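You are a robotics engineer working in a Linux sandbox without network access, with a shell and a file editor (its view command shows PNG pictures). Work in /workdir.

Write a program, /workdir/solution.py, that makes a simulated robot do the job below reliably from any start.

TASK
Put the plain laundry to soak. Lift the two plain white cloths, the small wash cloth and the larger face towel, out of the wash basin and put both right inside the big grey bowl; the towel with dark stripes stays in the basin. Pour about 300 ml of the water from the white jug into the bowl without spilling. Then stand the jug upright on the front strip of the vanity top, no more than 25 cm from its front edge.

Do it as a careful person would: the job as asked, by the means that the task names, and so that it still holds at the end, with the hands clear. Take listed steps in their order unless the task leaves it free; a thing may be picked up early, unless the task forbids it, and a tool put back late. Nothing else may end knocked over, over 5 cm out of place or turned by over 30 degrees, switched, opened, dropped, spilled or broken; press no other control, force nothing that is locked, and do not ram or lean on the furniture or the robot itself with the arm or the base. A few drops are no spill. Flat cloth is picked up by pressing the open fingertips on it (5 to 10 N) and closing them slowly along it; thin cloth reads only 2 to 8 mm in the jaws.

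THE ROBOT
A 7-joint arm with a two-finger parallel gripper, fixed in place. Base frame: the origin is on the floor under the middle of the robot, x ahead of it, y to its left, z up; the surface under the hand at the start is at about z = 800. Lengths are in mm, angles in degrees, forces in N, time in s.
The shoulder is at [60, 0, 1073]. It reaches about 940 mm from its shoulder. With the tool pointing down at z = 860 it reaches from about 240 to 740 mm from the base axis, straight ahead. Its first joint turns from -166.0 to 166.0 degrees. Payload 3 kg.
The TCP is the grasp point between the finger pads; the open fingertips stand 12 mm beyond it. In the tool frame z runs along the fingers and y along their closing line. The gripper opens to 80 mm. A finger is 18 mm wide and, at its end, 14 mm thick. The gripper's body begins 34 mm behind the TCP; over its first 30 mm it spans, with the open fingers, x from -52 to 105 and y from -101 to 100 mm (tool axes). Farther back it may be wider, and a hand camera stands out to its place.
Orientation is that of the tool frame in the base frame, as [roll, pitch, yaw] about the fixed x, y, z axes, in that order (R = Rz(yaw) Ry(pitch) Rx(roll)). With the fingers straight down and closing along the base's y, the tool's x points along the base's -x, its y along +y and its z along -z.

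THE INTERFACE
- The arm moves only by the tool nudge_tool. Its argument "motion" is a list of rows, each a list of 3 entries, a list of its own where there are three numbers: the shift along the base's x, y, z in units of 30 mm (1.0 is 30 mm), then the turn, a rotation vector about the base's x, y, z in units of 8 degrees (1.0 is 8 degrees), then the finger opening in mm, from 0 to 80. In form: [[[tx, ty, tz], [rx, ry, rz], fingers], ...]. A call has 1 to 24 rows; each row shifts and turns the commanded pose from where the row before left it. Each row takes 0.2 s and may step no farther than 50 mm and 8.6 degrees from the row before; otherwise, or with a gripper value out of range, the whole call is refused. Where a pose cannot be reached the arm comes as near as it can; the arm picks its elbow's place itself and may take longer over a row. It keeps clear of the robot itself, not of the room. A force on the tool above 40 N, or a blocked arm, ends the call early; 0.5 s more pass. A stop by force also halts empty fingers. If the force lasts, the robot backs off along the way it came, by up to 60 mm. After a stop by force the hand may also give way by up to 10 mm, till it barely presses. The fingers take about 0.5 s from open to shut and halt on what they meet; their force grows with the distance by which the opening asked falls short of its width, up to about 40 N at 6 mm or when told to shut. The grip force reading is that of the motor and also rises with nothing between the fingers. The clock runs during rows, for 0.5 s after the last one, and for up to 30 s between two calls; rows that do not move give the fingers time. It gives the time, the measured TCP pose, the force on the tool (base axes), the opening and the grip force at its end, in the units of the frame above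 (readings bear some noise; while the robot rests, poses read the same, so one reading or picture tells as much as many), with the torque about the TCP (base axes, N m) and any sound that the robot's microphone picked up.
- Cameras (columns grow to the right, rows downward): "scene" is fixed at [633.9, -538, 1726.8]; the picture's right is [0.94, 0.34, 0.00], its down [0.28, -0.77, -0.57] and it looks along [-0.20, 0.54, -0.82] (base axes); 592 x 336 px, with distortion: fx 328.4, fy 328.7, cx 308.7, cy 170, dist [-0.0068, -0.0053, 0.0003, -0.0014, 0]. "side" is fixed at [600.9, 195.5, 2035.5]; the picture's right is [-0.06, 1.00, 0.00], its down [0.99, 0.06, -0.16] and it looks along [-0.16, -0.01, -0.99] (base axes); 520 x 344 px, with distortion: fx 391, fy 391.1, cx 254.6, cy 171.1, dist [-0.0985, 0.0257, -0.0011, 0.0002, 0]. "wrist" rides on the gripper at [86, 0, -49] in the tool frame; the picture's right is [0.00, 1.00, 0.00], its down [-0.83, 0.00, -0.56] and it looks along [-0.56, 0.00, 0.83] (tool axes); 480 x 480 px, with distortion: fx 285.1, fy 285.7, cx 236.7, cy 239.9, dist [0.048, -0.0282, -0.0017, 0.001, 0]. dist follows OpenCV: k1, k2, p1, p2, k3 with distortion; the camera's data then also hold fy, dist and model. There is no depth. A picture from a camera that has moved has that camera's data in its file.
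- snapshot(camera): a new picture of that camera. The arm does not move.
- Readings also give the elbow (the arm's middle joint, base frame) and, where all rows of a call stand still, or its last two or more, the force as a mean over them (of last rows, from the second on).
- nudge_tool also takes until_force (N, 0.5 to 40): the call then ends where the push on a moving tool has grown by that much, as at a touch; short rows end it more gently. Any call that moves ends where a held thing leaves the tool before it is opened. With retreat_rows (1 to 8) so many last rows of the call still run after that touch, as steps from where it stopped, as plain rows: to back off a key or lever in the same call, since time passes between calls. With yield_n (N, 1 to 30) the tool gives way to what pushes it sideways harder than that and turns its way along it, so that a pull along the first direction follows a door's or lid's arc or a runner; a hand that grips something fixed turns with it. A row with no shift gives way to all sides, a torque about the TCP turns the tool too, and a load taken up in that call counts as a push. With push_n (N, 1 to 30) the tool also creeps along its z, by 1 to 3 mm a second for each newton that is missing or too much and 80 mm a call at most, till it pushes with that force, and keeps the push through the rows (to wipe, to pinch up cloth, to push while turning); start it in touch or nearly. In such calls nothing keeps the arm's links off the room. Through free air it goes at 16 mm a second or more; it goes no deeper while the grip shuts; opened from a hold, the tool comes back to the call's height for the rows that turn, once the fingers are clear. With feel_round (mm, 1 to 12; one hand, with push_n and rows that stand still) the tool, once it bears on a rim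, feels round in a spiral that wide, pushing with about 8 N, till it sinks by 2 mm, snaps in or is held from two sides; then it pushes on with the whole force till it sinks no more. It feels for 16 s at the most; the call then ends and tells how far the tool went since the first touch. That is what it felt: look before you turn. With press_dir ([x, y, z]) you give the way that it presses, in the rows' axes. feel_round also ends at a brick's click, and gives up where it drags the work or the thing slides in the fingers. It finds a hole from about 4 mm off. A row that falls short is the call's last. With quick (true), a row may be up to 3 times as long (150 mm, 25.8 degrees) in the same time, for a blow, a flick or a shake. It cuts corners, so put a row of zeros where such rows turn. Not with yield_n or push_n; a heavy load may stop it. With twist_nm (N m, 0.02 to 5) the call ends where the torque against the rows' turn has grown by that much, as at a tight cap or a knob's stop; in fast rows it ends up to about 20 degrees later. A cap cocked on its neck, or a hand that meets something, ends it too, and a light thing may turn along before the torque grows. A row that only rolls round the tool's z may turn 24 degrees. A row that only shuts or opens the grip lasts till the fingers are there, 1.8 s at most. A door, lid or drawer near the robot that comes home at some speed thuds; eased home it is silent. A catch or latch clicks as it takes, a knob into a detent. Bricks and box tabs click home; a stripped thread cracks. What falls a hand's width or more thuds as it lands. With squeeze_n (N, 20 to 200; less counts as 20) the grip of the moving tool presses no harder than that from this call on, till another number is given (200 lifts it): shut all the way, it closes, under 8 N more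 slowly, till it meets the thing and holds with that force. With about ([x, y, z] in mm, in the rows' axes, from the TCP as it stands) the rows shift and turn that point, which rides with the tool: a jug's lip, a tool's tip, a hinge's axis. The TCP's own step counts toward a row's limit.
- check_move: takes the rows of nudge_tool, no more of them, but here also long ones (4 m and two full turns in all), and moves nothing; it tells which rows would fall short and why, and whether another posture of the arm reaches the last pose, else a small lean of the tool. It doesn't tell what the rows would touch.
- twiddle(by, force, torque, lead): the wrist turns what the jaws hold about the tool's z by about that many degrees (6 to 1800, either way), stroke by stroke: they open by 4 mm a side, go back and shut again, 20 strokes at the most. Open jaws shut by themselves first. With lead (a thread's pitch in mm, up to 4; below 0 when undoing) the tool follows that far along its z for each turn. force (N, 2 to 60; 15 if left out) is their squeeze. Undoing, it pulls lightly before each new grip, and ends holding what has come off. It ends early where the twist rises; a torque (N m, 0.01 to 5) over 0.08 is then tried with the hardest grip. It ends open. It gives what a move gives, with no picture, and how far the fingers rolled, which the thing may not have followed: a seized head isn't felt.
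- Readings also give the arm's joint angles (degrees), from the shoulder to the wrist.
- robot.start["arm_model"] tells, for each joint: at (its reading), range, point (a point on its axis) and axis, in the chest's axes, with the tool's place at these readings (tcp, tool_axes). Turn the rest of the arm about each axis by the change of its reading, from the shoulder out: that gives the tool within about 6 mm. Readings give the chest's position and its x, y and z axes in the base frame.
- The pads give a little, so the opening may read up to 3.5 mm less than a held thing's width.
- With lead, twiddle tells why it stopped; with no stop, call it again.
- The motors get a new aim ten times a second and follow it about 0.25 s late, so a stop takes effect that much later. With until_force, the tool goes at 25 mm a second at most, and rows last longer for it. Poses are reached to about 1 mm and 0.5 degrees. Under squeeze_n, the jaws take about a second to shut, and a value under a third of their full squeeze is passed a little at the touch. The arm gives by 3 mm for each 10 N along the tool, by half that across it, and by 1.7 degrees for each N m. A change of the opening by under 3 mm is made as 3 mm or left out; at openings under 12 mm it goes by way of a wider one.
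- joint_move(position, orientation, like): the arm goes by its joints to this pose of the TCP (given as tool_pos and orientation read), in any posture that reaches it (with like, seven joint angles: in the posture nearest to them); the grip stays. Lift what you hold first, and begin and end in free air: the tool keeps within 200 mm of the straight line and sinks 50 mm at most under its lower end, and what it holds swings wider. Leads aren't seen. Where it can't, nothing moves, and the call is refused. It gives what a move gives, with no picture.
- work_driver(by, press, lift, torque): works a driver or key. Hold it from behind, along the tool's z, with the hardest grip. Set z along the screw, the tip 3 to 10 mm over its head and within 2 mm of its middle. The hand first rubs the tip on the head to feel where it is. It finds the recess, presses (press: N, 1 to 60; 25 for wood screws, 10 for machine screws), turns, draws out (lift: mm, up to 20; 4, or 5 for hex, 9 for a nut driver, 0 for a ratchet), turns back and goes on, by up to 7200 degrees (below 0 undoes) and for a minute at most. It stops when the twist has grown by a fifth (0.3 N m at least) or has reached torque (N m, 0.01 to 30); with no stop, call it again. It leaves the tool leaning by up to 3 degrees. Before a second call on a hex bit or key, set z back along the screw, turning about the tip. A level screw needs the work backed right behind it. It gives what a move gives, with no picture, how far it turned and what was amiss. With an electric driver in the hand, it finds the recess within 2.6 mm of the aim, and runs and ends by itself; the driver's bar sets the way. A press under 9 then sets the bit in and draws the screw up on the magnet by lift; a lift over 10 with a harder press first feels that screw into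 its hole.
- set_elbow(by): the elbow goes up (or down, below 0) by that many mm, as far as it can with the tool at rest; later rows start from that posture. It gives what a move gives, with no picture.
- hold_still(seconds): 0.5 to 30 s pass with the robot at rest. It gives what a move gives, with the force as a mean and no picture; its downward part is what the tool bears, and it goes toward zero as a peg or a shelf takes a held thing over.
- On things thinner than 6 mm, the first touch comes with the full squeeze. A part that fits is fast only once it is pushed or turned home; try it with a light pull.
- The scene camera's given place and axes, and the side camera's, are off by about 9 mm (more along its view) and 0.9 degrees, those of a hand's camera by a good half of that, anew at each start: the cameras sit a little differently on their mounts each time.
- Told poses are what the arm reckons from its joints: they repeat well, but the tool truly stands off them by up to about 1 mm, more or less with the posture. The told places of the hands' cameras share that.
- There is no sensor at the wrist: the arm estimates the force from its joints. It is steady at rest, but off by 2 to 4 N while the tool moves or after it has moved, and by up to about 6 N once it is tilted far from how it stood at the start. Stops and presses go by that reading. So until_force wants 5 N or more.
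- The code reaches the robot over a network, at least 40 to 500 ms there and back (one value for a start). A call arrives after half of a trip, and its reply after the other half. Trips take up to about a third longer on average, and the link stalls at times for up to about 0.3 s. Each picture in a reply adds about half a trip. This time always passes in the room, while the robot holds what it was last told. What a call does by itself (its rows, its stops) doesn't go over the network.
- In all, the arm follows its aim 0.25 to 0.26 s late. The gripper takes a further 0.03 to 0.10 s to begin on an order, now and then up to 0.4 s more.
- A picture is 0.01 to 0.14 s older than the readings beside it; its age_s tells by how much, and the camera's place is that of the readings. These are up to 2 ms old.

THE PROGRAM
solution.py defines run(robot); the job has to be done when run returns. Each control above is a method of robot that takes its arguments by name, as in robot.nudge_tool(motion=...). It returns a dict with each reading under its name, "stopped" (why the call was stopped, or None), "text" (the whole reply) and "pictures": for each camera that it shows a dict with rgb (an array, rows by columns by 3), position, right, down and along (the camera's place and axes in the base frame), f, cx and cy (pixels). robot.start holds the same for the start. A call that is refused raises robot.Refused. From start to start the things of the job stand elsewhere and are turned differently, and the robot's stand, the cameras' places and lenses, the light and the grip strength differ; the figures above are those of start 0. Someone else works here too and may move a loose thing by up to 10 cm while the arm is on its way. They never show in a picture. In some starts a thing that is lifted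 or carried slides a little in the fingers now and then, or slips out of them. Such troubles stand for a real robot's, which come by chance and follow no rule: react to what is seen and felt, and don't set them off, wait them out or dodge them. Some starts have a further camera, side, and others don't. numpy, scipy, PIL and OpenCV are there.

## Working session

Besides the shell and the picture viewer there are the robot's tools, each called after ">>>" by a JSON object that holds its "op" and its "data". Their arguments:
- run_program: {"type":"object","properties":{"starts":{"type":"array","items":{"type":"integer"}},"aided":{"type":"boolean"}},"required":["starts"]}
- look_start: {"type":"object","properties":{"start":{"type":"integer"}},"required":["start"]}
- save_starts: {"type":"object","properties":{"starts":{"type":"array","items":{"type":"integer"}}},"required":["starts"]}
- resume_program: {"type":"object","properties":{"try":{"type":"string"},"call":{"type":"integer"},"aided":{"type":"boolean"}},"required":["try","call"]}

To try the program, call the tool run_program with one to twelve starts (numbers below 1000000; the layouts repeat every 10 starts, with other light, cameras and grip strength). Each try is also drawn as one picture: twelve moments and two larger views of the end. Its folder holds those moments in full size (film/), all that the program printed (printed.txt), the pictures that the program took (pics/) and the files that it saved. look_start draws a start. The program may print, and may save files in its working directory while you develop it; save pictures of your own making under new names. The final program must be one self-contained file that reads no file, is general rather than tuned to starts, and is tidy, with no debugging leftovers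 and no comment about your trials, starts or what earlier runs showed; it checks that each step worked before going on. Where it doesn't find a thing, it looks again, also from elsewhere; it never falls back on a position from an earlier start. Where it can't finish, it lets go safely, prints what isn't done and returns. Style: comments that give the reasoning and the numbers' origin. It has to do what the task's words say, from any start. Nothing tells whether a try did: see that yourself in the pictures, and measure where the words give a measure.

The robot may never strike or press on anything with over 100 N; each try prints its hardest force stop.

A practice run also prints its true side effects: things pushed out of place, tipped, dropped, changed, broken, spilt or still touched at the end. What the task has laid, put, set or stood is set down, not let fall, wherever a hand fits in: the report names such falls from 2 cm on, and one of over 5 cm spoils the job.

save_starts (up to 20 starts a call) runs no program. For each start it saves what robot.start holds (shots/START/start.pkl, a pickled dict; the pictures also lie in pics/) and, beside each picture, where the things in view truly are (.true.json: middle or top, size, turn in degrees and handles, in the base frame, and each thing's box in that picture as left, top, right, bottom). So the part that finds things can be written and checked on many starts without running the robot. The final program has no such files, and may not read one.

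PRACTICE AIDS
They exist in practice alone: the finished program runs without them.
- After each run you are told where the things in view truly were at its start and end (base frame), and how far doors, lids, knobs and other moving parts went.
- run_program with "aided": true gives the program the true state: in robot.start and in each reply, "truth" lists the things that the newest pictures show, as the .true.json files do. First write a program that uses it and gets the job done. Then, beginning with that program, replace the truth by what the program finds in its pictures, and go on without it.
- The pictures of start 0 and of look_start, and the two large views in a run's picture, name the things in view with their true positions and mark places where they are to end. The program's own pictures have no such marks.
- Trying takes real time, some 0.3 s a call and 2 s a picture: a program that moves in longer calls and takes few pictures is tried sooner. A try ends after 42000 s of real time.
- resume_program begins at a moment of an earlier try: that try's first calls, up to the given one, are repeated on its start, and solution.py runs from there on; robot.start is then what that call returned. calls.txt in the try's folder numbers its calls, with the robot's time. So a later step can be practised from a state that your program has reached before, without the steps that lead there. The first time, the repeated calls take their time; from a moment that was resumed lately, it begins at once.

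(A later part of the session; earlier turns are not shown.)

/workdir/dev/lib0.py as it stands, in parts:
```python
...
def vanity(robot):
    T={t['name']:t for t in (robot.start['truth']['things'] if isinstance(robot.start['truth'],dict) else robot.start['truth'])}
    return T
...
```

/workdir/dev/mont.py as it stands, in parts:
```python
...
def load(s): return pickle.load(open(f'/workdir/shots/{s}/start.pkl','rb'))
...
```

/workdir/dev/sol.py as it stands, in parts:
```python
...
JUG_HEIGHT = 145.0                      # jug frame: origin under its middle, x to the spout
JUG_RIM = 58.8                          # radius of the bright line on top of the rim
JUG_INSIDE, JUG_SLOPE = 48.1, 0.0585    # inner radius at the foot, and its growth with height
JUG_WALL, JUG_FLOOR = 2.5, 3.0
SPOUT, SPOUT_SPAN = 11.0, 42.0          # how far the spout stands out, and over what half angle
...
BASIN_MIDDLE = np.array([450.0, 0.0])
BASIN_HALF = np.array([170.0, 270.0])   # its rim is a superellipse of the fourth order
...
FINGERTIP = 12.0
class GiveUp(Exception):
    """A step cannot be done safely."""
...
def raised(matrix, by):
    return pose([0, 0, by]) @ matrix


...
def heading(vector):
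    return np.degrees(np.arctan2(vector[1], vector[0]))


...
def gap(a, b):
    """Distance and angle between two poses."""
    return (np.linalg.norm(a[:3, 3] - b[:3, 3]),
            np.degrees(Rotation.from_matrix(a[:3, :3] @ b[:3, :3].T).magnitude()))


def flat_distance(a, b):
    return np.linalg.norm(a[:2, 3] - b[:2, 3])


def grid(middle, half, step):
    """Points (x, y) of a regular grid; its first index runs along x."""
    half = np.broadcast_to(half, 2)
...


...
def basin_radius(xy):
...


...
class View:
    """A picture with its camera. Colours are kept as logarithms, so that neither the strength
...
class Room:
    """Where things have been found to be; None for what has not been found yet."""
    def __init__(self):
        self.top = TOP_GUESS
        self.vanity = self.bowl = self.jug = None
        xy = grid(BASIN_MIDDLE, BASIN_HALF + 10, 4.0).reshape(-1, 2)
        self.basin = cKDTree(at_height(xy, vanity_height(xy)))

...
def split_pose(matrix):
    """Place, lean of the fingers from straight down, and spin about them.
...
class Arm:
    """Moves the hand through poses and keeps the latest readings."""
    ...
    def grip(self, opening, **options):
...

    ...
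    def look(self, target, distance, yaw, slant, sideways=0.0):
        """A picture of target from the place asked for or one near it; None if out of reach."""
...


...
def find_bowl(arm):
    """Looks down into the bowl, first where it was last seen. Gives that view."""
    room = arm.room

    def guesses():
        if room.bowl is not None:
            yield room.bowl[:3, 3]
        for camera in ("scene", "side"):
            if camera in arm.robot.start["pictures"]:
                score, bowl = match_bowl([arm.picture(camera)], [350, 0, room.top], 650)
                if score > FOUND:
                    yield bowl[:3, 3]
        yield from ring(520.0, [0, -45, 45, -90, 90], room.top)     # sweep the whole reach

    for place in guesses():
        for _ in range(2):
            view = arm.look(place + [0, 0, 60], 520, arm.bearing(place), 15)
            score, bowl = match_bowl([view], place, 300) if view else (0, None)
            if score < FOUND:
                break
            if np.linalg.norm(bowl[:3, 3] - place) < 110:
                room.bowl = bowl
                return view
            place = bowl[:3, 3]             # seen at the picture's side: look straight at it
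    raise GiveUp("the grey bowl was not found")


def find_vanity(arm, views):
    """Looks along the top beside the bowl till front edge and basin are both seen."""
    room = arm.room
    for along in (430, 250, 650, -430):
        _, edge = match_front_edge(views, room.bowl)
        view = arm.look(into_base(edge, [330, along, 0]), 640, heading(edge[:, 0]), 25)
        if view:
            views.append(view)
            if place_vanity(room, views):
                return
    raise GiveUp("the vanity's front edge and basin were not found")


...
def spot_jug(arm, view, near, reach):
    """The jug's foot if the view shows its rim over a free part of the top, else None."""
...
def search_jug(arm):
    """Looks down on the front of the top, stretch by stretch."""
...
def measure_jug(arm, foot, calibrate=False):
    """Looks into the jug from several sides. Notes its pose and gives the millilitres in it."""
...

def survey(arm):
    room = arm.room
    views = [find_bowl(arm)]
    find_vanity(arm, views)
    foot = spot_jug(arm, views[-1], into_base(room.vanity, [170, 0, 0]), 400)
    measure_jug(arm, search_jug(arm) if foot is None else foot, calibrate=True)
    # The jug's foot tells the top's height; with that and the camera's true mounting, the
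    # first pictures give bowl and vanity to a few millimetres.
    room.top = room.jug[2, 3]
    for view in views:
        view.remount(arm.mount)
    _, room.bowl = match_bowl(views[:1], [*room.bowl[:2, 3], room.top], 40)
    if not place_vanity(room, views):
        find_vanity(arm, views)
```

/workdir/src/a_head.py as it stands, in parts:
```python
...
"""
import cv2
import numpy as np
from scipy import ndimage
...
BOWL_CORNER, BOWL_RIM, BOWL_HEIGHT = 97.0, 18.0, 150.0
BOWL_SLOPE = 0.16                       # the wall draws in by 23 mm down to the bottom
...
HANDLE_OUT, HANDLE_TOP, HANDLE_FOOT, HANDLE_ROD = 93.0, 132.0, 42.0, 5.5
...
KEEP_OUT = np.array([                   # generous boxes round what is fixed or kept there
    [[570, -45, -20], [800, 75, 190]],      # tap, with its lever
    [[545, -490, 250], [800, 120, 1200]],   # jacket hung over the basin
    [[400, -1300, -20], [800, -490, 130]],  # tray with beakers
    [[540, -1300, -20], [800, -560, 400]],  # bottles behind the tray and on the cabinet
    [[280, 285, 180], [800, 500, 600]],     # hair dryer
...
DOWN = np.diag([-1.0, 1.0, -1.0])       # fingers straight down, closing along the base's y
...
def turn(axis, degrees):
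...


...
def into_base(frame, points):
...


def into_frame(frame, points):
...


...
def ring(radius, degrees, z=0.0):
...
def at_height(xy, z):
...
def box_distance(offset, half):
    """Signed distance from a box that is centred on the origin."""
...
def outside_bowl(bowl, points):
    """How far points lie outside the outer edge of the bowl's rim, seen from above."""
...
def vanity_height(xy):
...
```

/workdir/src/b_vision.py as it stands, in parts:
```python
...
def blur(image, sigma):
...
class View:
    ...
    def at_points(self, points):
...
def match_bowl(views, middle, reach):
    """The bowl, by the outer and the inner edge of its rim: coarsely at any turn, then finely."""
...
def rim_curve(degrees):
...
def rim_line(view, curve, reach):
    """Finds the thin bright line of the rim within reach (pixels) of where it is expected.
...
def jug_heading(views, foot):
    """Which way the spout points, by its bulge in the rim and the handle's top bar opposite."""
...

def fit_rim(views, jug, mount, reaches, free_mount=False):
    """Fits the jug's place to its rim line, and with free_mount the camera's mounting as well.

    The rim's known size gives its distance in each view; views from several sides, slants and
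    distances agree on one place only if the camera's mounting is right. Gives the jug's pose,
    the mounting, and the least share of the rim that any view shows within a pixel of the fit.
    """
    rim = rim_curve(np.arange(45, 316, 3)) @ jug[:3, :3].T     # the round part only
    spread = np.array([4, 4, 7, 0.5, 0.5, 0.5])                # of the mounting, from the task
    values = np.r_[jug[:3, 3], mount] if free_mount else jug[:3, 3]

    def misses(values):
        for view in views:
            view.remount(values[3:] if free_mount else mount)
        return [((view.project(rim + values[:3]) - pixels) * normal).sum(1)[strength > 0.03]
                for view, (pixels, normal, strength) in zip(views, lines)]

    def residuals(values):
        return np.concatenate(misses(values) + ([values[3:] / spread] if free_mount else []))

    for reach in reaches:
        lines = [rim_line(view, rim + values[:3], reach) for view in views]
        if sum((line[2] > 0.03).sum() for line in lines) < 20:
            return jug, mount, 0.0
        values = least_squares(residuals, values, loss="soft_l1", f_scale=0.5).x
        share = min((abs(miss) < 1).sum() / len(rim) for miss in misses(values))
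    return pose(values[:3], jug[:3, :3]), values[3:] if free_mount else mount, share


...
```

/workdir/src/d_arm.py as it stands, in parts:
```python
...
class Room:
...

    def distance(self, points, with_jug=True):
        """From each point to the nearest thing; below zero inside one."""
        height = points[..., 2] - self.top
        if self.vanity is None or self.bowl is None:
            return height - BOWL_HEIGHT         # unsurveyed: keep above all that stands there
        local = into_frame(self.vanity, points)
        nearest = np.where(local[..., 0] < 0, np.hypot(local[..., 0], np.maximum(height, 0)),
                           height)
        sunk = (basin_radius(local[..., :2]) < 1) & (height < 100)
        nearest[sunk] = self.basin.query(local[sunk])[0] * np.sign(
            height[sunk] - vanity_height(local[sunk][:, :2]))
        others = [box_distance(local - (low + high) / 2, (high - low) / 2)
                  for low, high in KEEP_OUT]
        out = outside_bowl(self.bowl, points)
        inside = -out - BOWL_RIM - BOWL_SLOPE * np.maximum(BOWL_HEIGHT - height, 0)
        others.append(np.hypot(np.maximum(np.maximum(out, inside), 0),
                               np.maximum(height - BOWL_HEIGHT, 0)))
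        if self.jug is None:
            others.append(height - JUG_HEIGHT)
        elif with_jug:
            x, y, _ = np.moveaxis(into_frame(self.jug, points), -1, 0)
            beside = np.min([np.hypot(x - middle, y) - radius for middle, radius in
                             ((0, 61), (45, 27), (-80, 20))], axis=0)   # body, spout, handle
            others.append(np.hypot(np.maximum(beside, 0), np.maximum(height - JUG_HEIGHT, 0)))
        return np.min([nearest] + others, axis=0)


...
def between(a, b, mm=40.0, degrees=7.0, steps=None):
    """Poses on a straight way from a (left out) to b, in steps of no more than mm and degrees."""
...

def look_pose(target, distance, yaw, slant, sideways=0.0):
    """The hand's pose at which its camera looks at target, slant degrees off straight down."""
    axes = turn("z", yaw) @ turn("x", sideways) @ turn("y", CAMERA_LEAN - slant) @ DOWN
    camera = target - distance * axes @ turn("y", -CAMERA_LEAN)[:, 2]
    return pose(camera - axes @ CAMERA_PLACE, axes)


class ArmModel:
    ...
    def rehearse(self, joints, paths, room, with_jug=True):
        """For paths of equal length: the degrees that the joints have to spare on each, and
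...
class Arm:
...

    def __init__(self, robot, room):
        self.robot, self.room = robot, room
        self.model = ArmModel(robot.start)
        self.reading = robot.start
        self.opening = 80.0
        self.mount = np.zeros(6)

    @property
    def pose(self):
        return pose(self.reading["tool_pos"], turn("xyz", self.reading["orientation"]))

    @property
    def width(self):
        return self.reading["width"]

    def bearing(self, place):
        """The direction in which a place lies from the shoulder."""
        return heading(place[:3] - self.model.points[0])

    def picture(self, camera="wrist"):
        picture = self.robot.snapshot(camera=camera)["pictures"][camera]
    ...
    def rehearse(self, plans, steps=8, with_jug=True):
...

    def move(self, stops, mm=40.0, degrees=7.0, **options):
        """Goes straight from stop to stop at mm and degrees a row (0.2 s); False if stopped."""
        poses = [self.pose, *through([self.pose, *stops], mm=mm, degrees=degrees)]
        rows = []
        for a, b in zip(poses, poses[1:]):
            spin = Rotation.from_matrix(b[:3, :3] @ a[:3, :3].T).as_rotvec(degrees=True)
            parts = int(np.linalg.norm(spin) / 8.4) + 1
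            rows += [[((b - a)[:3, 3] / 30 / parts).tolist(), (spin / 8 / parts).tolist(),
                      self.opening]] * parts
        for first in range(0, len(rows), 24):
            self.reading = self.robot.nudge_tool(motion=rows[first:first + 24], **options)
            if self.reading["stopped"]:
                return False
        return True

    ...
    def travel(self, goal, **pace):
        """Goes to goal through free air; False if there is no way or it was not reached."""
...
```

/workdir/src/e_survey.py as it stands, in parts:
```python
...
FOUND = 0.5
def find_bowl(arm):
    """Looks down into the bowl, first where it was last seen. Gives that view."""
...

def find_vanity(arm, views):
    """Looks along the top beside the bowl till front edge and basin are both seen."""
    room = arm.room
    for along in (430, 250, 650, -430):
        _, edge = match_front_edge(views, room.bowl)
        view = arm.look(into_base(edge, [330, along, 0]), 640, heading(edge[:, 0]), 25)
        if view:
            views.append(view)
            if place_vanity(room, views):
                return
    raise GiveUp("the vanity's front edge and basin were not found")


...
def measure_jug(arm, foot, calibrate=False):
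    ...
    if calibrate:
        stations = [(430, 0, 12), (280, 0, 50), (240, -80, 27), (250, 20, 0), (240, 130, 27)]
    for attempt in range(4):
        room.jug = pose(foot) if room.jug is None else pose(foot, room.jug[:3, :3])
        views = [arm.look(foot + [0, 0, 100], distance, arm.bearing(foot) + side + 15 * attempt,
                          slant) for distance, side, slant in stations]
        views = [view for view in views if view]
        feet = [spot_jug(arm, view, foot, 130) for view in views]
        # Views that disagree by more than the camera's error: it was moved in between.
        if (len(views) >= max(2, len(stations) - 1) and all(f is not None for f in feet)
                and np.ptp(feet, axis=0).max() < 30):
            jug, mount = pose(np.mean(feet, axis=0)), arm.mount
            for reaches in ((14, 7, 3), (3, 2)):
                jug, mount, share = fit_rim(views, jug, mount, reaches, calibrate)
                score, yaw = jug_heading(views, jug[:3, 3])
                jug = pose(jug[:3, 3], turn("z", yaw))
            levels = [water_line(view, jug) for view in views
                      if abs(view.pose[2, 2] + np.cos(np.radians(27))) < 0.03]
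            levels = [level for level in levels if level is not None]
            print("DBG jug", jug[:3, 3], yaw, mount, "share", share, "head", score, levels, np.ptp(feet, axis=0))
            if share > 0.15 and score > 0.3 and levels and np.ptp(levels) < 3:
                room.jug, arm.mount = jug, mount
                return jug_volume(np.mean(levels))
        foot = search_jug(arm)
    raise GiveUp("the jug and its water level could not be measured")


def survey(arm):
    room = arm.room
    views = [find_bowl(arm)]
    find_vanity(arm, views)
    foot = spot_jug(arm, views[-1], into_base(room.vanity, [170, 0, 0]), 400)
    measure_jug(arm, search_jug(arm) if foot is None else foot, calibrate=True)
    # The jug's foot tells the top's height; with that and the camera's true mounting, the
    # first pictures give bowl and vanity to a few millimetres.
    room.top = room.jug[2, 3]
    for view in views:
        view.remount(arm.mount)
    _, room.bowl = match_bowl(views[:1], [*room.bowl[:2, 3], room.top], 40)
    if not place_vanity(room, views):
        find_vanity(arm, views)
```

```bash
cd /workdir && cat > src/c_heap.py <<'E'
# ------------------------------------------------------------------------------------------
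# Seeing the cloth
# ------------------------------------------------------------------------------------------

CELL = 3.0          # of the height maps: about two pixels from where the hand looks


def relief(views, ground, highest):
    """Points on whatever lies over a grid of ground points, up to highest above it.

    White cloth in a white basin shows only by its folds and hems. Each line of sight is
    searched for the height at which these edges fall together in all views. The arm's shadow
    and the wet gloss move from view to view, so they fall together nowhere.
    """
    rays = np.mean([view.place for view in views], axis=0) - ground
    rays /= rays[..., 2:]
    lifts = np.arange(-6.0, highest, 3.0)
    scores = []
    for lift in lifts:
        edges = []
        for view in views:
            colour, seen = view.at_points(ground + lift * rays)
            dx, dy = np.gradient(blur(colour.mean(-1), 0.6))
            edges.append((dx + 1j * dy) * seen / np.sqrt(dx * dx + dy * dy + 0.022 ** 2))
        scores.append(blur(np.mean([(a * b.conj()).real for a, b in combinations(edges, 2)], 0),
                           1.7))
    lift = ndimage.median_filter(lifts[np.argmax(scores, 0)], 3)
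    sure = np.max(scores, 0) - np.median(scores, 0) > 0.12      # more than one pair can give
    return (ground + lift[..., None] * rays)[sure]


def stripe_contrast(light):
    """At each cell, the least contrast within three dark bars, 30 mm long and about 17 mm
    apart, at their best turn. Creases are dark too, but never so evenly spaced and straight."""
    def shifted(by):
        return cv2.warpAffine(light, np.float32([[1, 0, by[1]], [0, 1, by[0]]]), light.shape[::-1],
                              borderMode=cv2.BORDER_REPLICATE)

    best = np.zeros_like(light)
    for period, angle in product((15.0, 17.5, 20.0), range(0, 180, 10)):
        bands = [shifted(ring(period * k / 2 / CELL, angle)) for k in range(-2, 3)]
        bars = np.min([bands[gap_] - bands[bar] for gap_, bar in
                       ((1, 0), (1, 2), (3, 2), (3, 4))], 0)
        best = np.maximum(best, np.min([shifted(ring(along / CELL, angle + 90))
                                        for along in range(-15, 16, 5)], 0))
    return best


class Heap:
    """The cloth on a stretch of the vanity, as maps over a grid xy in the vanity frame:
    cloth (where there is some), thick (its height over the bare ground) and top (its surface)."""

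    def __init__(self, views, room, xy, highest):
        self.views, self.frame, self.xy = views, room.vanity, xy
        bare = into_base(room.vanity, at_height(xy, vanity_height(xy)))
        points = relief(views, bare, highest)
        thick = np.zeros(xy.shape[:2])
        np.maximum.at(thick, self.cells(points), points[:, 2] - room.ground(points))
        # Smooth faces between the folds give no points: bridge them, up to 20 mm wide.
        thick = ndimage.median_filter(ndimage.grey_closing(thick, 7), 5)
        # Crumpled cloth is over 10 mm high and 20 mm wide, and covers 15 cm2 at least.
        solid = ndimage.binary_opening(ndimage.binary_fill_holes(thick > 10), iterations=3)
        labels, _ = ndimage.label(solid & room.open_to_view(bare))
        self.cloth = (labels > 0) & (np.bincount(labels.ravel())[labels] * CELL ** 2 > 1500)
        self.thick = blur(thick * self.cloth, 1.5)
        self.top = at_height(bare[..., :2], room.ground(bare) + self.thick)

    def cells(self, points):
        index = np.round((into_frame(self.frame, points)[..., :2] - self.xy[0, 0]) / CELL)
        return tuple(np.moveaxis(np.clip(index, 0, np.array(self.xy.shape[:2]) - 1), -1, 0)
                     .astype(int))

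    def away_from(self, place):
        return np.linalg.norm(self.top[..., :2] - place[:2], axis=-1)

    def stripes(self):
        """The middle of the dark stripes, or None. They reach a contrast of 0.3, creases 0.1."""
        surface = self.top.copy()
        surface[..., 2] = blur(surface[..., 2], 3.0)
        contrast = np.median([stripe_contrast(view.at_points(surface)[0].mean(-1))
                              for view in self.views], axis=0) * self.cloth
        if contrast.max() < 0.18:
            return None
        peak = self.top[np.unravel_index(contrast.argmax(), contrast.shape)]
        return self.top[(contrast > 0.6 * contrast.max()) & (self.away_from(peak) < 80)].mean(0)

    def best_hold(self, part):
        """Where to pinch a part of the heap: at its thickest, where the uppermost cloth lies,
        and near its middle, so that the cloth hangs short."""
        middle = np.average(self.top[part], axis=0, weights=self.thick[part])
        worth = np.where(part, blur(self.thick, 4.0) - 0.25 * self.away_from(middle), -np.inf)
        return self.top[np.unravel_index(worth.argmax(), worth.shape)]


E
python - <<'E'
import re
def sub(f,a,b,n=1):
    s=open(f).read(); assert s.count(a)>=1,(f,a); open(f,'w').write(s.replace(a,b,n))
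sub('src/a_head.py','import cv2\n','from itertools import combinations, product\n\nimport cv2\n')
sub('src/d_arm.py','''    def distance(self, points, with_jug=True):''','''    def ground(self, points):
        """Height of the bare basin, top or bowl under points. The bowl's rim is taken 15 mm
        wider to each side, as that is how far an edge spreads in a height map."""
        out = outside_bowl(self.bowl, points)
        bowl = np.clip(BOWL_HEIGHT + (out + BOWL_RIM + 15) / BOWL_SLOPE, 3, BOWL_HEIGHT)
        return self.top + np.where(out < 15, bowl,
                                   vanity_height(into_frame(self.vanity, points)[..., :2]))

    def open_to_view(self, points):
        """Whether points of the vanity lie clear of the jug, the tap and the tray."""
        xy = into_frame(self.vanity, points)[..., :2]
        clear = (xy[..., 0] > 15) & (np.linalg.norm((points - self.jug[:3, 3])[..., :2], axis=-1)
                                     > HANDLE_OUT + 25)
        for low, high in KEEP_OUT[KEEP_OUT[:, 0, 2] < 0][..., :2]:
            clear &= box_distance(xy - (low + high) / 2, (high - low) / 2) > 10
        return clear

    def distance(self, points, with_jug=True):''')
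sub('src/d_arm.py','''    def move(self, stops''','''    def choose(self, plans, costs, with_jug=True):
        """The index of the cheapest plan that the arm can follow, or None. Joints within 20
        degrees of a limit and gaps under 25 mm add to the cost. The way to a plan's first stop
        is left to travel()."""
        spare, gaps = self.rehearse(plans, steps=6, with_jug=with_jug)
        free = gaps[:, 5:].min(1)
        costs = np.asarray(costs) + np.maximum(20 - spare, 0) + np.maximum(25 - free, 0)
        costs[(spare < 3) | (free < 4)] = np.inf
        print("DBG choose", np.isfinite(costs).sum(), len(costs), costs.min(), spare[costs.argmin()], free[costs.argmin()])
        return costs.argmin() if np.isfinite(costs.min()) else None

    def move(self, stops''')
sub('src/d_arm.py','''            if self.reading["stopped"]:
                return False''','''            if self.reading["stopped"]:
                print("DBG stop", self.reading["time"], self.reading["stopped"])
                return False''')
sub('src/d_arm.py','''        self.mount = np.zeros(6)
''','''        self.mount = np.zeros(6)
        self.taken_at = None            # the hand's pose when it took what it holds
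''')
sub('src/d_arm.py','''    def bearing(self, place):''','''    @property
    def holding(self):
        """Empty jaws shut to under 1 mm; thin cloth keeps them 2 mm apart, the jug's wall 4."""
        return self.opening == 0 and self.width > 1.0

    def bearing(self, place):''')
sub('src/d_arm.py','''def look_pose(''','''def leaning(towards, degrees, spin):
    """The hand's axes with its fingertips swung out from straight down towards a bearing."""
    return turn("z", towards) @ turn("y", -degrees) @ turn("z", spin - towards) @ DOWN


def look_pose(''')
# survey
sub('src/b_vision.py','''def fit_rim(views, jug, mount, reaches, free_mount=False):
    """Fits the jug's place to its rim line, and with free_mount the camera's mounting as well.
''','''def fit_rim(views, feet, yaw, mount, free_mount):
    """Fits the jug's place to its rim line, and with free_mount the camera's mounting as well.
    feet tells where each view by itself shows the jug.
''')
sub('src/b_vision.py','''    rim = rim_curve(np.arange(45, 316, 3)) @ jug[:3, :3].T ''','''    jug = pose(np.mean(feet, axis=0), turn("z", yaw))
    rim = rim_curve(np.arange(45, 316, 3)) @ jug[:3, :3].T ''')
sub('src/b_vision.py','''    for reach in reaches:
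        lines = [rim_line(view, rim + values[:3], reach) for view in views]
''','''    for reach in (8, 4, 2):
        lines = [rim_line(view, rim + foot, reach) for view, foot in zip(views, feet)]
''')
sub('src/b_vision.py','''        share = min((abs(miss) < 1).sum() / len(rim) for miss in misses(values))
''','''        share = min((abs(miss) < 1).sum() / len(rim) for miss in misses(values))
        feet = [values[:3]] * len(views)
''')
sub('src/e_survey.py','''        # Views that disagree by more than the camera's error: it was moved in between.
        if (len(views) >= max(2, len(stations) - 1) and all(f is not None for f in feet)
                and np.ptp(feet, axis=0).max() < 30):
            jug, mount = pose(np.mean(feet, axis=0)), arm.mount
            for reaches in ((14, 7, 3), (3, 2)):
                jug, mount, share = fit_rim(views, jug, mount, reaches, calibrate)
                score, yaw = jug_heading(views, jug[:3, 3])
                jug = pose(jug[:3, 3], turn("z", yaw))
''','''        if len(views) >= max(2, len(stations) - 1) and all(f is not None for f in feet):
            yaw, mount = 0.0, arm.mount
            for _ in range(2):          # the second fit knows where the spout is
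                jug, mount, share = fit_rim(views, feet, yaw, mount, calibrate)
                score, yaw = jug_heading(views, jug[:3, 3])
                jug, feet = pose(jug[:3, 3], turn("z", yaw)), [jug[:3, 3]] * len(views)
''')
sub('src/e_survey.py','''            if share > 0.15 and''','''            # Had it been moved between the views, one of them would not show the fitted rim.
            if share > 0.15 and''')
sub('src/e_survey.py',', levels, np.ptp(feet, axis=0))',', levels)')
sub('src/e_survey.py','''    views = [find_bowl(arm)]
    find_vanity''','''    views = [find_bowl(arm)]
    overview = arm.picture("scene")
    find_vanity''')
sub('src/e_survey.py','''        find_vanity(arm, views)

''','''        find_vanity(arm, views)
    score, seen = match_bowl([overview], room.bowl[:3, 3], 90)
    room.scene_error = seen[:3, 3] - room.bowl[:3, 3] if score > FOUND else None

''') if False else None
E
tail -5 src/e_survey.py; grep -h "DBG jug" runs/006_start*/printed.txt | cut -c1-200
```

```text
    _, room.bowl = match_bowl(views[:1], [*room.bowl[:2, 3], room.top], 40)
    if not place_vanity(room, views):
        find_vanity(arm, views)


DBG jug [429.1  378.36 800.89] 49.0 [ 0.53 -2.78 10.76  0.13 -0.57 -0.68] share 0.5934065934065934 head 0.6899647158611717 [np.float64(54.5), np.float64(54.5)] [14. 10.  0.]
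DBG jug [ 384.91 -154.03  808.64] 75.0 [ 0.69  4.13 -4.88  0.43  0.44 -0.3 ] share 0.5934065934065934 head 0.6389126046571959 [np.float64(53.5), np.float64(55.0)] [10.  6.  0.]
DBG jug [526.54 220.64 800.07] -90.0 [-3.45 -1.97  4.45  0.31  0.06  0.04] share 0.5494505494505495 head 0.6782026488153201 [np.float64(52.0), np.float64(53.5)] [12.  6.  0.]
DBG jug [361.06 144.86 800.11] -88.0 [ -6.16  -3.65 -13.13  -0.37   0.25  -0.19] share 0.5164835164835165 head 0.7487039947637087 [np.float64(52.5), np.float64(54.0)] [10.  8.  0.]
DBG jug [189.83 378.   798.44] -161.0 [ 0.04 -5.   10.57  0.17 -0.02 -0.72] share 0.7362637362637363 head 0.7184427267975891 [np.float64(54.5), np.float64(56.5)] [ 6. 16.  0.]
DBG jug [252.24 442.99 795.26] -97.0 [-4.98  2.94  4.96  0.07  0.06  0.24] share 0.6593406593406593 head 0.7322675707431452 [np.float64(54.0), np.float64(55.5)] [14. 16.  0.]
DBG jug [178.31 527.78 795.44] -27.0 [ 0.49  1.46 -5.97  0.16  0.41 -0.04] share 0.5494505494505495 head 0.739012910729123 [np.float64(52.5), np.float64(53.0)] [10. 14.  0.]
DBG jug [310.62 261.49 801.86] 152.0 [ 0.97  1.66 -4.96  0.42  0.11 -0.38] share 0.7692307692307693 head 0.6578688587460313 [np.float64(55.0), np.float64(54.5)] [2. 2. 0.]
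DBG jug [ 343.26 -200.67  794.19] -148.0 [5.42 3.04 7.07 0.73 0.54 0.15] share 0.5714285714285714 head 0.7130996241871956 [np.float64(52.0), np.float64(53.5)] [14. 18.  0.]
```

```bash
cd /workdir && cat > dev/ed.py <<'E'
def sub(f,a,b,n=1):
    f='/workdir/src/'+f
    s=open(f).read(); assert s.count(a)>=1,(f,a); open(f,'w').write(s.replace(a,b,n))
E
python - <<'E'
import sys; sys.path.insert(0,'dev')
from ed import sub
sub('d_arm.py','''        self.vanity = self.bowl = self.jug = None
''','''        self.vanity = self.bowl = self.jug = None
        self.bowl_in_scene = None       # where the scene camera, with its own error, shows it
''')
sub('e_survey.py','''    overview = arm.picture("scene")
''','')
sub('e_survey.py','''                room.bowl = bowl
                return view
''','''                room.bowl, room.bowl_in_scene = bowl, None
                follow_bowl(arm)
                return view
''')
sub('e_survey.py','''def find_vanity(''','''def follow_bowl(arm):
    """Notes any move of the bowl, and tells whether there was one. It goes by the fixed camera,
    as a load blocks the hand's; that camera's error drops out between two of its pictures."""
    room, before = arm.room, arm.room.bowl_in_scene
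    near = room.bowl if before is None else before
    score, now = match_bowl([arm.picture("scene")], near[:3, 3], 130)
    print("DBG follow", score, now[:3, 3] - near[:3, 3], heading(now[:, 0]) - heading(near[:, 0]))
    if score < 0.4:                     # hidden by the arm
        return False
    room.bowl_in_scene = now
    if before is None or flat_distance(now, before) < 12:
        return False
    room.bowl = pose(room.bowl[:3, 3] + now[:3, 3] - before[:3, 3], now[:3, :3])
    return True


def find_vanity(''')
sub('e_survey.py','''def survey(arm):''','''def follow_jug(arm):
    """Makes sure by a glance that the jug still stands where the arm's paths allow for it."""
    foot = arm.room.jug[:3, 3]
    view = arm.look(foot + [0, 0, 100], 400, arm.bearing(foot), 20)
    seen = spot_jug(arm, view, foot, 130) if view else None
    print("DBG glance", None if seen is None else seen - foot)
    if seen is None or np.linalg.norm(seen - foot) > 8:
        measure_jug(arm, search_jug(arm) if seen is None else seen)


def survey(arm):''')
E
cat > src/f_laundry.py <<'E'
# ------------------------------------------------------------------------------------------
# Step 2: laundry
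# ------------------------------------------------------------------------------------------

CARRY_HEIGHT = 440.0    # a towel held near its middle hangs 200 mm; the bowl is 150 high
CLOTH_OPENING = 70.0
CLOTH_BITE = 28.0       # the TCP goes this far into a heap: deep enough for its top piece only
STRIPED_REACH = 150.0   # the crumpled striped towel reaches no farther from its stripes,
STRIPED_SIDE = 95.0     # and no farther than this on the side where another cloth lies


def scan(arm, middle, half, highest, distance, yaw, slant):
    """The heap round a place in the vanity frame, from four views set in a diamond."""
    target = into_base(arm.room.vanity, middle)
    for swing in (0, 20, -20):
        views = [arm.look(target, distance, yaw + swing, slant + more, sideways)
                 for more, sideways in ((9, 0), (0, 13), (-9, 0), (0, -13))]
        if all(views):
            return Heap(views, arm.room, grid(middle[:2], half, CELL), highest)
    raise GiveUp("the hand camera could not get a view of the laundry")


def scan_basin(arm, swing=0.0):
    return scan(arm, [*BASIN_MIDDLE, -80], BASIN_HALF + 40, 110, 460,
                heading(arm.room.vanity[:, 0]) + swing, 23)


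def scan_bowl(arm):
    """The bowl with the way to it, and the part of the heap that is in neither bowl nor basin."""
    room = arm.room
    find_bowl(arm)
    heap = scan(arm, into_frame(room.vanity, room.bowl[:3, 3]) + [40, 40, 40], 330, 200, 540,
                arm.bearing(room.bowl[:, 3]), 10)
    astray = (heap.cloth & (outside_bowl(room.bowl, heap.top) > -BOWL_RIM)
              & (basin_radius(heap.xy) > 1))
    debug_heap(heap, room, "bowl")
    return heap, astray if astray.sum() * CELL ** 2 > 800 else None


def plain_part(heap, stripes):
    """The cloth that lies beyond the striped towel, towards the heap's far end, or None."""
    distance = heap.away_from(stripes) * heap.cloth
    end = np.unravel_index(distance.argmax(), distance.shape)
    print("DBG far", distance[end], "area", heap.cloth.sum() * CELL ** 2, "vol", heap.thick.sum() * CELL ** 2 / 1000)
    if distance[end] < STRIPED_REACH:
        return None
    beyond = (heap.top - stripes)[..., :2] @ (heap.top[end] - stripes)[:2] / distance[end]
    return heap.cloth & (beyond > STRIPED_SIDE)


def plan_pinch(arm, heap, spot, destination):
    """Poses above the spot, in the cloth, and lifted. The fingers should close across a ridge
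    and get well into it; the hand leans where reach or the basin's wall call for that."""
    room, bearing = arm.room, arm.bearing(spot)
    high = spot + ring(120.0, heading(destination - spot))
    high[2] = room.top + CARRY_HEIGHT
    # Held up this high, the hand cannot point straight down beyond 560 mm from the shoulder.
    stretch = max(np.linalg.norm((high - arm.model.points[0])[:2]) - 530, 0) / 5
    tips = np.array([[x, side * (CLOTH_OPENING / 2 + y), FINGERTIP]
                     for side, x, y in product((-1, 1), (-9, 9), (0, 14))])
    plans, costs = [], []
    leans = [(0, 0), (0, 36)] + list(product((0, 40, -40), (12, 24))) + [(90, 12), (-90, 12)]
    for (side, lean), spin in product(leans, range(-90, 181, 15)):
        axes = leaning(bearing + side, lean, bearing + spin)
        ends = spot + tips @ axes.T
        # Thin cloth is pressed against the ground: the way down ends by force, 3 mm before this.
        bite = min(CLOTH_BITE, (ends[:, 2] - room.ground(ends)).min() / -axes[2, 2] + 3)
        pinch = pose(spot + bite * axes[:, 2], axes)
        above = pinch @ pose([0, 0, -120])
        plans.append([above, pinch, above,
                      pose(high, leaning(arm.bearing(high), stretch, bearing + spin))])
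        ridge = spot[2] - heap.top[heap.cells(ends)][:, 2].mean()
        costs.append(0.25 * lean + abs(spin - 30) / 30 - bite - ridge)
    best = arm.choose(plans, costs)
    if best is None:
        raise GiveUp("the arm cannot reach the cloth without touching something")
    print("DBG pinch", list(product(leans, range(-90, 181, 15)))[best], into_frame(room.vanity, [spot, plans[best][1][:3, 3]]), into_frame(room.vanity, plans[best][1][:3, 1] + room.vanity[:3, 3]))
    return plans[best]


def lay_cloth(arm, place):
    """Lowers the hanging cloth till the TCP is at place(), and lets go. False if it was lost."""
    for _ in range(3):
        low = place()
        spins = arm.bearing(low) + np.arange(-90, 181, 15)
        plans = [[raised(p, arm.room.top + CARRY_HEIGHT - low[2]), p]
                 for p in (pose(low, leaning(0, 0, spin)) for spin in spins)]
        best = arm.choose(plans, abs(spins - split_pose(arm.pose)[6]) / 10)
        if best is None:
            raise GiveUp("the hand cannot get to where the cloth belongs")
        over, down = plans[best]
        arrived = arm.move([over], mm=32)
        if not arm.holding:
            return False
        if arrived and not follow_bowl(arm):
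            break
    else:
        raise GiveUp("the way of the cloth was blocked")
    if arm.move([raised(down, 25)], mm=28):
        arm.move([down], until_force=10)
    if arm.holding and gap(arm.pose, down)[0] > 45:
        raise GiveUp("the cloth could not be lowered")
    arm.grip(CLOTH_OPENING)
    arm.opening = 80.0
    arm.move([raised(down, arm.room.top + 260 - down[2, 3])], mm=28)
    return True


def carry_cloth(arm, heap, spot, place):
    """Takes the cloth at spot to place(). False if it was missed or slipped on the way."""
    above, pinch, _, lifted = plan_pinch(arm, heap, spot, place())
    arm.opening = CLOTH_OPENING
    if not arm.travel(above):
        raise GiveUp("there is no free way to the cloth")
    if arm.move([pinch @ pose([0, 0, -18])], mm=22):
        arm.move([pinch], until_force=7)
        arm.grip(0)
        arm.taken_at = pinch
        print("DBG pinched", arm.reading["time"], arm.width, into_frame(pinch, arm.pose[:3, 3]))
    arm.move([above, lifted] if arm.holding else [above], mm=28)
    print("DBG lifted", arm.reading["time"], arm.width)
    if arm.holding and lay_cloth(arm, place):
        return True
    arm.grip(80)
    return False


def move_laundry(arm):
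    room = arm.room
    carried, release = 0, 55.0          # the first cloth piles up under the fingers to 55 mm

    def in_bowl():
        return room.bowl[:3, 3] + [0, 0, release]

    for attempt in range(7):
        heap = scan_basin(arm)
        debug_heap(heap, room, "basin")
        stripes = heap.stripes()
        if stripes is None:
            raise GiveUp("no stripes")
        part = plain_part(heap, stripes)
        if carried == 2 or part is None:
            return
        carried += carry_cloth(arm, heap, heap.best_hold(part), in_bowl)
        heap, astray = scan_bowl(arm)
        release = max(55.0, heap.top[heap.away_from(room.bowl[:, 3]) < 50][:, 2].max() - room.top + 10)
        print("DBG bowl heap", heap.cloth.sum() * CELL ** 2, heap.thick.sum() * CELL ** 2 / 1000, release, astray is not None)
        follow_jug(arm)


E
cat > src/g_water.py <<'E'
# ------------------------------------------------------------------------------------------
# Step 3: water
# ------------------------------------------------------------------------------------------

WANTED = 300.0
LIP = np.array([JUG_RIM + SPOUT, 0.0, JUG_HEIGHT])
JUG_OPENING = 36.0      # leaves 16 mm to each side of the wall, and 10 mm to the handle
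JUG_BITE = 18.0         # with the whole pad on the wall, the hand's body is 16 mm over the rim
POUR_CLEARANCE = 28.0   # between the jug's lowest point and the bowl's rim
STRIP_MIDDLE = 125.0    # of the 250 mm front strip: jug and handle are then wholly within it
# The jug's gauge: millilitres that stay in it, and the hand's tilt. These follow from its cone,
# with the water standing 4 to 8 mm over the lip where it stops running and 1 degree of sag.
STAYS, AT_TILT = [0, 66, 132, 208, 343, 600, 1000], [83.0, 76.2, 70.4, 64.4, 57.9, 46.5, 24.0]


def rim_grip(side, flip):
    """The hand's pose in the jug frame. The round handle would swivel between flat pads, and
    the body is too wide for the jaws, so they take the wall from above, beside the handle. There
    the inner finger stays dry, and the weight bears on the pads' faces rather than on friction."""
    azimuth = 180 + 22 * side
    cone = np.degrees(np.arctan(JUG_SLOPE))
    height = JUG_HEIGHT - JUG_BITE
    return pose(ring(JUG_INSIDE + JUG_SLOPE * height + JUG_WALL / 2, azimuth, height),
                turn("z", azimuth) @ turn("y", cone) @ turn("z", 90 * flip) @ DOWN)


def pouring(room, aim, tilt):
    """The jug's pose with its lip over the bowl's middle and its bottom just clear of the rim."""
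    axes = turn("z", aim) @ turn("y", tilt)
    lip_over_bottom = max((axes @ (LIP - [JUG_INSIDE + JUG_WALL, 0, 0]))[2], 0)
    lip = room.bowl[:3, 3] + [0, 0, BOWL_HEIGHT + POUR_CLEARANCE + lip_over_bottom]
    return pose(lip - axes @ LIP, axes)


def plan_pour(arm, tilt):
    """The grip, and the direction to pour in, that suit the arm best from taking to tilting."""
    room = arm.room
    yaw = heading(room.jug[:, 0])
    options = list(product([rim_grip(*way) for way in product((1, -1), (1, -1))],
                           range(0, 360, 15)))
    plans, costs = [], []
    for hold, aim in options:
        plans.append([raised(room.jug, by) @ hold for by in (130, 0, BOWL_HEIGHT + POUR_CLEARANCE)]
                     + [pouring(room, aim, share * tilt) @ hold for share in (0, 0.5, 1)])
        costs.append(abs(split_pose(plans[-1][3])[6] - split_pose(plans[-1][2])[6]) / 15)
    best = arm.choose(plans, costs, with_jug=False)
    if best is None:
        raise GiveUp("the arm cannot both take the jug and tilt it over the bowl")
    print("DBG plan", best // 24, options[best][1] - heading(room.vanity[:, 0]), yaw - heading(room.vanity[:, 0]))
    return options[best]


E
cat > dev/x_dbg.py <<'E'
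import pickle, time
np.set_printoptions(precision=2, suppress=True, linewidth=200)
_n=[0]
def debug_heap(heap, room, name):
    _n[0]+=1
    col=np.median([v.at_points(heap.top)[0] for v in heap.views],0)
    a=np.clip(np.exp(col)[...,::-1]*1.4,0,255).astype(np.uint8)
    b=cv2.applyColorMap(np.clip(heap.thick*2.5,0,255).astype(np.uint8),cv2.COLORMAP_JET)*heap.cloth[...,None]
    cv2.imwrite(f'heap{_n[0]}_{name}.png',np.hstack([a,b]).astype(np.uint8))
    pickle.dump(dict(views=[v.__dict__ for v in heap.views],xy=heap.xy,room={k:v for k,v in room.__dict__.items() if k!='basin'}),open(f'heap{_n[0]}_{name}.pkl','wb'))
E
cat > dev/x_laundry.py <<'E'
def run(robot):
    room = Room(); arm = Arm(robot, room)
    t=time.time()
    survey(arm)
    move_laundry(arm)
    print('done',arm.reading['time'],time.time()-t)
E
cat src/*.py dev/x_dbg.py > dev/sol.py
cat > dev/t4.py <<'E'
import sys; sys.path.insert(0,'/workdir/dev')
from sol import *
for s in [0,1,2,3,5,6,7,8,9]:
    d=pickle.load(open(f'/workdir/runs/006_start{s}/basin.pkl','rb'))
    class Rb: start=pickle.load(open(f'/workdir/shots/{s}/start.pkl','rb'))
    room=Room();arm=Arm(Rb,room)
    for k in('top','bowl','jug','vanity'): setattr(room,k,d[k])
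    print('--',s,into_frame(room.vanity,[arm.model.points[0],room.jug[:3,3]]).round().tolist())
    t=time.time()
    try: plan_pour(arm,75)
    except GiveUp as e: print(e)
    ps=[p for p in d['pics'][5:] if p]
    if len(ps)<4: ps=[p for p in d['pics'] if p][:4]
    views=[View(p,d['mount'],True) for p in ps];t1=time.time()
    heap=Heap(views,room,grid(BASIN_MIDDLE,BASIN_HALF+40,CELL),110);st=heap.stripes();print(into_frame(room.vanity,st))
    spot=heap.best_hold(plain_part(heap,st));t2=time.time()
    try: plan_pinch(arm,heap,spot,room.bowl[:3,3])
    except GiveUp as e: print(e)
    # mock wash cloth
    th=25*np.exp(-((heap.xy[...,0]-500)/25)**2)*(abs(heap.xy[...,1]+140)<100);heap.top[...,2]+=th-heap.thick
    try: plan_pinch(arm,heap,heap.top[heap.cells(into_base(room.vanity,[500,-135,0]))],room.bowl[:3,3])
    except GiveUp as e: print(e)
    print('times',t1-t,t2-t1,time.time()-t2)
E
python dev/t4.py
```

```text
-- 0 [[-197.0, -378.0, 272.0], [178.0, -6.0, 0.0]]
DBG choose 72 96 0.2666666666666648 22.2083760482098 101.0139738317677
DBG plan 1 44.10018788418134 48.100187884181345
[510.28  53.86 -75.89]
DBG far 303.25564084586574 area 68580.0 vol 2433.5579
DBG choose 108 190 -45.90601106702343 40.039419937854284 26.477853438021754
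DBG pinch ((-40, 12), -15) [[ 477.   -108.    -53.29]
 [ 482.53 -109.81  -80.68]] [-0.11  0.99 -0.09]
DBG choose 28 190 3.9444145201162595 37.88957358590236 7.403026370883072
DBG pinch ((-40, 12), 90) [[ 501.   -135.    -83.21]
 [ 501.5  -135.19  -85.72]] [-0.93 -0.33 -0.16]
times 0.6569700241088867 0.9308068752288818 3.227365016937256
-- 1 [[-230.0, -231.0, 264.0], [115.0, -132.0, 0.0]]
DBG choose 80 96 12.135122732920076 19.29666393871068 13.568213328369247
DBG plan 0 116.37441957527292 116.37441957527292
[511.46  49.16 -76.32]
DBG far 293.26466195121577 area 70722.0 vol 2601.7092
DBG choose 102 190 -45.95187229528074 40.88153453523516 28.37888315028645
DBG pinch ((-40, 12), 0) [[ 483.   -111.    -52.85]
 [ 488.02 -113.95  -80.24]] [-0.15  0.98 -0.13]
DBG choose 35 190 0.262035267510603 39.90345823869245 16.993243798106157
DBG pinch ((-40, 24), 75) [[ 501.   -135.    -83.21]
 [ 500.79 -134.87  -82.65]] [-0.93  0.09 -0.37]
times 0.46238112449645996 1.061452865600586 3.747201681137085
-- 2 [[-279.0, -274.0, 273.0], [171.0, -22.0, 0.0]]
DBG choose 72 96 1.4210854715202005e-15 36.09009340879592 120.79844097631198
DBG plan 1 273.90140948635144 -86.09859051364857
[513.74  92.16 -77.47]
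DBG far 338.8590680284893 area 66609.0 vol 2187.0452
DBG choose 29 190 -37.972645992762025 26.562160415585623 16.67300930719223
DBG pinch ((0, 12), 0) [[ 495.   -105.    -58.6 ]
 [ 500.69 -103.76  -85.99]] [-0.21  0.98  0.  ]
DBG choose 13 190 1.1958689400335167 26.46612080475282 15.340533120905196
DBG pinch ((-40, 12), 120) [[ 501.   -135.    -83.21]
 [ 501.21 -135.12  -84.34]] [-0.76 -0.65 -0.07]
times 0.4479353427886963 1.2838411331176758 3.7496440410614014
-- 3 [[-218.0, -196.0, 273.0], [88.0, -63.0, 0.0]]
DBG choose 79 96 3.583461525476065 16.549871807857272 120.55875229583765
DBG plan 2 267.86505117707753 -90.13494882292245
[511.12  47.68 -77.06]
DBG far 291.30782128100236 area 68391.0 vol 2415.6326
DBG choose 113 190 -48.119792708239856 43.743075585336385 28.904565489440465
DBG pinch ((-40, 12), -15) [[ 477.   -111.    -53.2 ]
 [ 481.88 -114.17  -80.59]] [ 0.15  0.99 -0.09]
DBG choose 32 190 -0.6540709665677689 41.74206102922338 17.428036454132087
DBG pinch ((-40, 24), 75) [[ 501.   -135.    -83.21]
 [ 500.99 -135.    -83.19]] [-0.92  0.13 -0.37]
times 0.49634242057800293 1.0731101036071777 3.26425838470459
-- 5 [[-283.0, -257.0, 274.0], [95.0, -128.0, 0.0]]
DBG choose 68 96 0.2666666666666676 29.58375206873174 26.98601584558054
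DBG plan 0 142.7710255242955 -213.2289744757045
[578.78 -82.36 -35.56]
DBG far 334.09132535326887 area 71451.0 vol 2516.8389
DBG choose 24 190 -24.318320188242296 30.68326770213676 26.49587986044058
DBG pinch ((0, 0), 165) [[ 405.     -3.    -75.55]
 [ 405.     -3.   -103.55]] [ 0.09 -1.    0.  ]
DBG choose 33 190 0.6000561058219596 24.61590361437527 15.33451479872842
DBG pinch ((-40, 12), 120) [[ 501.   -135.    -83.21]
 [ 501.27 -135.16  -84.67]] [-0.77 -0.63 -0.07]
times 0.566544771194458 1.017378807067871 3.241238594055176
-- 6 [[-253.0, -178.0, 278.0], [182.0, 31.0, 0.0]]
DBG choose 67 96 0.46666666666666384 40.95335640048813 108.07836020373081
DBG plan 1 229.08412558489644 -137.91587441510356
[522.99 108.81 -63.48]
DBG far 362.40807849756004 area 68994.0 vol 2512.201
DBG choose 0 190 inf -99.0 -67.9275207361635
the arm cannot reach the cloth without touching something
DBG choose 34 190 -1.088110107188358 35.98516082829291 17.539712692417456
DBG pinch ((-40, 24), 75) [[ 501.   -135.    -83.21]
 [ 501.11 -135.08  -83.52]] [-0.92  0.16 -0.37]
times 0.5531930923461914 1.6928107738494873 2.8546323776245117
-- 7 [[-254.0, -312.0, 278.0], [233.0, -77.0, 0.0]]
DBG choose 73 96 0.20000000000000095 38.62567113773164 126.34095383325644
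DBG plan 3 278.4116978414401 -78.58830215855986
[ 541.34 -102.35  -52.56]
DBG far 310.10087235619 area 67176.0 vol 2364.9766
DBG choose 11 190 -1.6903344926719939 26.24978271603328 7.348122377399122
DBG pinch ((90, 12), 0) [[423.    21.   -82.19]
 [421.42  24.2  -98.98]] [-0.43  0.88  0.21]
DBG choose 0 190 inf 19.74651959343492 -18.716035294370954
the arm cannot reach the cloth without touching something
times 0.4368884563446045 0.956829309463501 3.334247350692749
-- 8 [[-193.0, -289.0, 271.0], [55.0, -25.0, 0.0]]
DBG choose 62 96 3.1333333333333333 20.397468121159477 119.9025453747345
DBG plan 0 105.43967923687786 152.43967923687785
[281.19 -14.9   39.73]
DBG far 335.0161777367368 area 71208.0 vol 2499.244
DBG choose 37 190 -47.968492058868264 40.66437910914408 25.37981528787629
DBG pinch ((-40, 12), 0) [[ 501.    -99.    -56.37]
 [ 506.29 -101.43  -83.76]] [-0.25  0.96 -0.13]
DBG choose 31 190 3.151049895350635 43.24578758300524 15.283782446714689
DBG pinch ((-40, 24), 75) [[ 501.   -135.    -83.21]
 [ 500.36 -134.66  -81.58]] [-0.93  0.01 -0.37]
times 0.9092516899108887 1.1243205070495605 3.7210910320281982
-- 9 [[-232.0, -172.0, 279.0], [104.0, -85.0, 0.0]]
DBG choose 65 96 1.6320715407284818 18.50126179260485 120.62247353022136
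DBG plan 3 259.9175892533412 -98.08241074665881
[513.83  96.04 -77.88]
DBG far 351.45211580981464 area 73161.0 vol 2594.9304
DBG choose 120 190 -48.0329673432592 41.481556411397726 31.407627388114683
DBG pinch ((-40, 12), 0) [[ 477.   -108.    -52.63]
 [ 481.78 -111.32  -80.02]] [-0.08  0.99 -0.13]
DBG choose 34 190 -0.8674743554116926 39.21188165126532 20.84863205580946
DBG pinch ((-40, 24), 120) [[ 501.   -135.    -83.21]
 [ 501.13 -135.1   -83.57]] [-0.82 -0.56 -0.14]
times 0.5225050449371338 1.3524296283721924 3.9756743907928467
```

```bash
cd /workdir && python - <<'E'
import sys; sys.path.insert(0,'dev')
from ed import sub
s=open('src/c_heap.py').read()
a=s.index('    def shifted(by):'); b=s.index('class Heap')
s=s[:a]+'''    def shifted(image, mm, angle):
        dx, dy, _ = ring(mm / CELL, angle)
        return cv2.warpAffine(image, np.float32([[1, 0, dy], [0, 1, dx]]), image.shape[::-1],
                              borderMode=cv2.BORDER_REPLICATE)

    best = np.zeros_like(light)
    for period, angle in product((15.0, 17.5, 20.0), range(0, 180, 10)):
        a, ab, b, bc, c = [shifted(light, period * k / 2, angle) for k in range(-2, 3)]
        bars = np.min([ab - a, ab - b, bc - b, bc - c], 0)
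        best = np.maximum(best, np.min([shifted(bars, along, angle + 90)
                                        for along in range(-15, 16, 5)], 0))
    return best


'''+s[b:]
open('src/c_heap.py','w').write(s)
sub('c_heap.py','''        if contrast.max() < 0.18:''','''        print("DBG stripes", contrast.max(), (contrast * (self.away_from(self.top[np.unravel_index(contrast.argmax(), contrast.shape)]) > 85)).max())
        if contrast.max() < 0.18:''')
E
cat src/*.py dev/x_dbg.py > dev/sol.py; python dev/t4.py | grep -v "choose\|plan\|times" | paste -sd' ' | sed 's/-- /\n/g' | sed 's/  */ /g' | cut -c1-330
```

```text
0 [[-197.0, -378.0, 272.0], [178.0, -6.0, 0.0]] DBG stripes 0.32000646 0.0299724 [479.81 42.19 -74.94] DBG far 288.5679214890318 area 68580.0 vol 2433.5579 DBG pinch ((-40, 12), -15) [[ 477. -111. -53.25] [ 482.52 -112.84 -80.64]] [-0.11 0.99 -0.09] DBG pinch ((-40, 12), 90) [[ 501. -135. -83.21] [ 501.5 -135.19 -85.72]] [-0.93 
1 [[-230.0, -231.0, 264.0], [115.0, -132.0, 0.0]] DBG stripes 0.21232234 0.047874637 [481.83 37.67 -75.34] DBG far 280.97533501873244 area 70722.0 vol 2601.7092 DBG pinch ((-40, 12), 0) [[ 480. -114. -53.49] [ 485.01 -116.97 -80.88]] [-0.15 0.98 -0.13] DBG pinch ((-40, 24), 75) [[ 501. -135. -83.21] [ 500.79 -134.87 -82.65]] [-0
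2 [[-279.0, -274.0, 273.0], [171.0, -22.0, 0.0]] DBG stripes 0.30554837 0.027483933 [482.81 39.19 -79.26] DBG far 285.33545225313304 area 66609.0 vol 2187.0452 DBG pinch ((0, 12), 15) [[ 486. -114. -56.71] [ 491.7 -112.81 -84.1 ]] [-0.45 0.89 -0.05] DBG pinch ((-40, 12), 120) [[ 501. -135. -83.21] [ 501.21 -135.12 -84.34]] [-0.7
3 [[-218.0, -196.0, 273.0], [88.0, -63.0, 0.0]] DBG stripes 0.33631596 0.07137234 [482.47 37.59 -76.51] DBG far 280.86784070917884 area 68391.0 vol 2415.6326 DBG pinch ((-40, 12), 0) [[ 483. -114. -52.65] [ 487.87 -117.2 -80.04]] [-0.1 0.99 -0.13] DBG pinch ((-40, 24), 75) [[ 501. -135. -83.21] [ 500.99 -135. -83.19]] [-0.92 0.1
5 [[-283.0, -257.0, 274.0], [95.0, -128.0, 0.0]] DBG stripes 0.32130522 0.0709046 [485.65 39. -76.44] DBG far 294.12713514107736 area 71451.0 vol 2516.8389 DBG pinch ((-40, 12), -15) [[ 480. -114. -53.78] [ 485.07 -116.86 -81.17]] [ 0.08 0.99 -0.09] DBG pinch ((-40, 12), 120) [[ 501. -135. -83.21] [ 501.27 -135.16 -84.67]] [-0.7
6 [[-253.0, -178.0, 278.0], [182.0, 31.0, 0.0]] DBG stripes 0.23745361 0.094420195 [479.36 41.14 -77.78] DBG far 293.3014138863893 area 68994.0 vol 2512.201 DBG pinch ((0, 36), 15) [[546. -93. 33.63] [562.37 -91.27 10.98]] [-0.31 0.94 -0.15] DBG pinch ((-40, 24), 75) [[ 501. -135. -83.21] [ 501.11 -135.08 -83.52]] [-0.92 0.16 -0
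7 [[-254.0, -312.0, 278.0], [233.0, -77.0, 0.0]] DBG stripes 0.3465644 0.040944807 [481.41 38.47 -74.47] DBG far 278.80191651156025 area 67176.0 vol 2364.9766 DBG pinch ((40, 24), -90) [[ 489. -114. -52. ] [ 495.54 -104.68 -77.58]] [0.93 0.2 0.31] the arm cannot reach the cloth without touching something 
8 [[-193.0, -289.0, 271.0], [55.0, -25.0, 0.0]] DBG stripes 0.3187709 0.07824516 [485.25 36.56 -76.84] DBG far 282.73066495562506 area 71208.0 vol 2499.244 DBG pinch ((-90, 12), -15) [[ 480. -114. -55.13] [ 481.46 -119.63 -82.51]] [ 0.01 0.98 -0.2 ] DBG pinch ((-40, 24), 75) [[ 501. -135. -83.21] [ 500.36 -134.66 -81.58]] [-0.93
9 [[-232.0, -172.0, 279.0], [104.0, -85.0, 0.0]] DBG stripes 0.33707094 0.057208925 [484.93 39.64 -77. ] DBG far 292.32294484291293 area 73161.0 vol 2594.9304 DBG pinch ((-90, 12), -15) [[ 468. -111. -55.18] [ 468.51 -116.8 -82.57]] [ 0.18 0.96 -0.2 ] DBG pinch ((-40, 24), 120) [[ 501. -135. -83.21] [ 501.13 -135.1 -83.57]] [-0.
```

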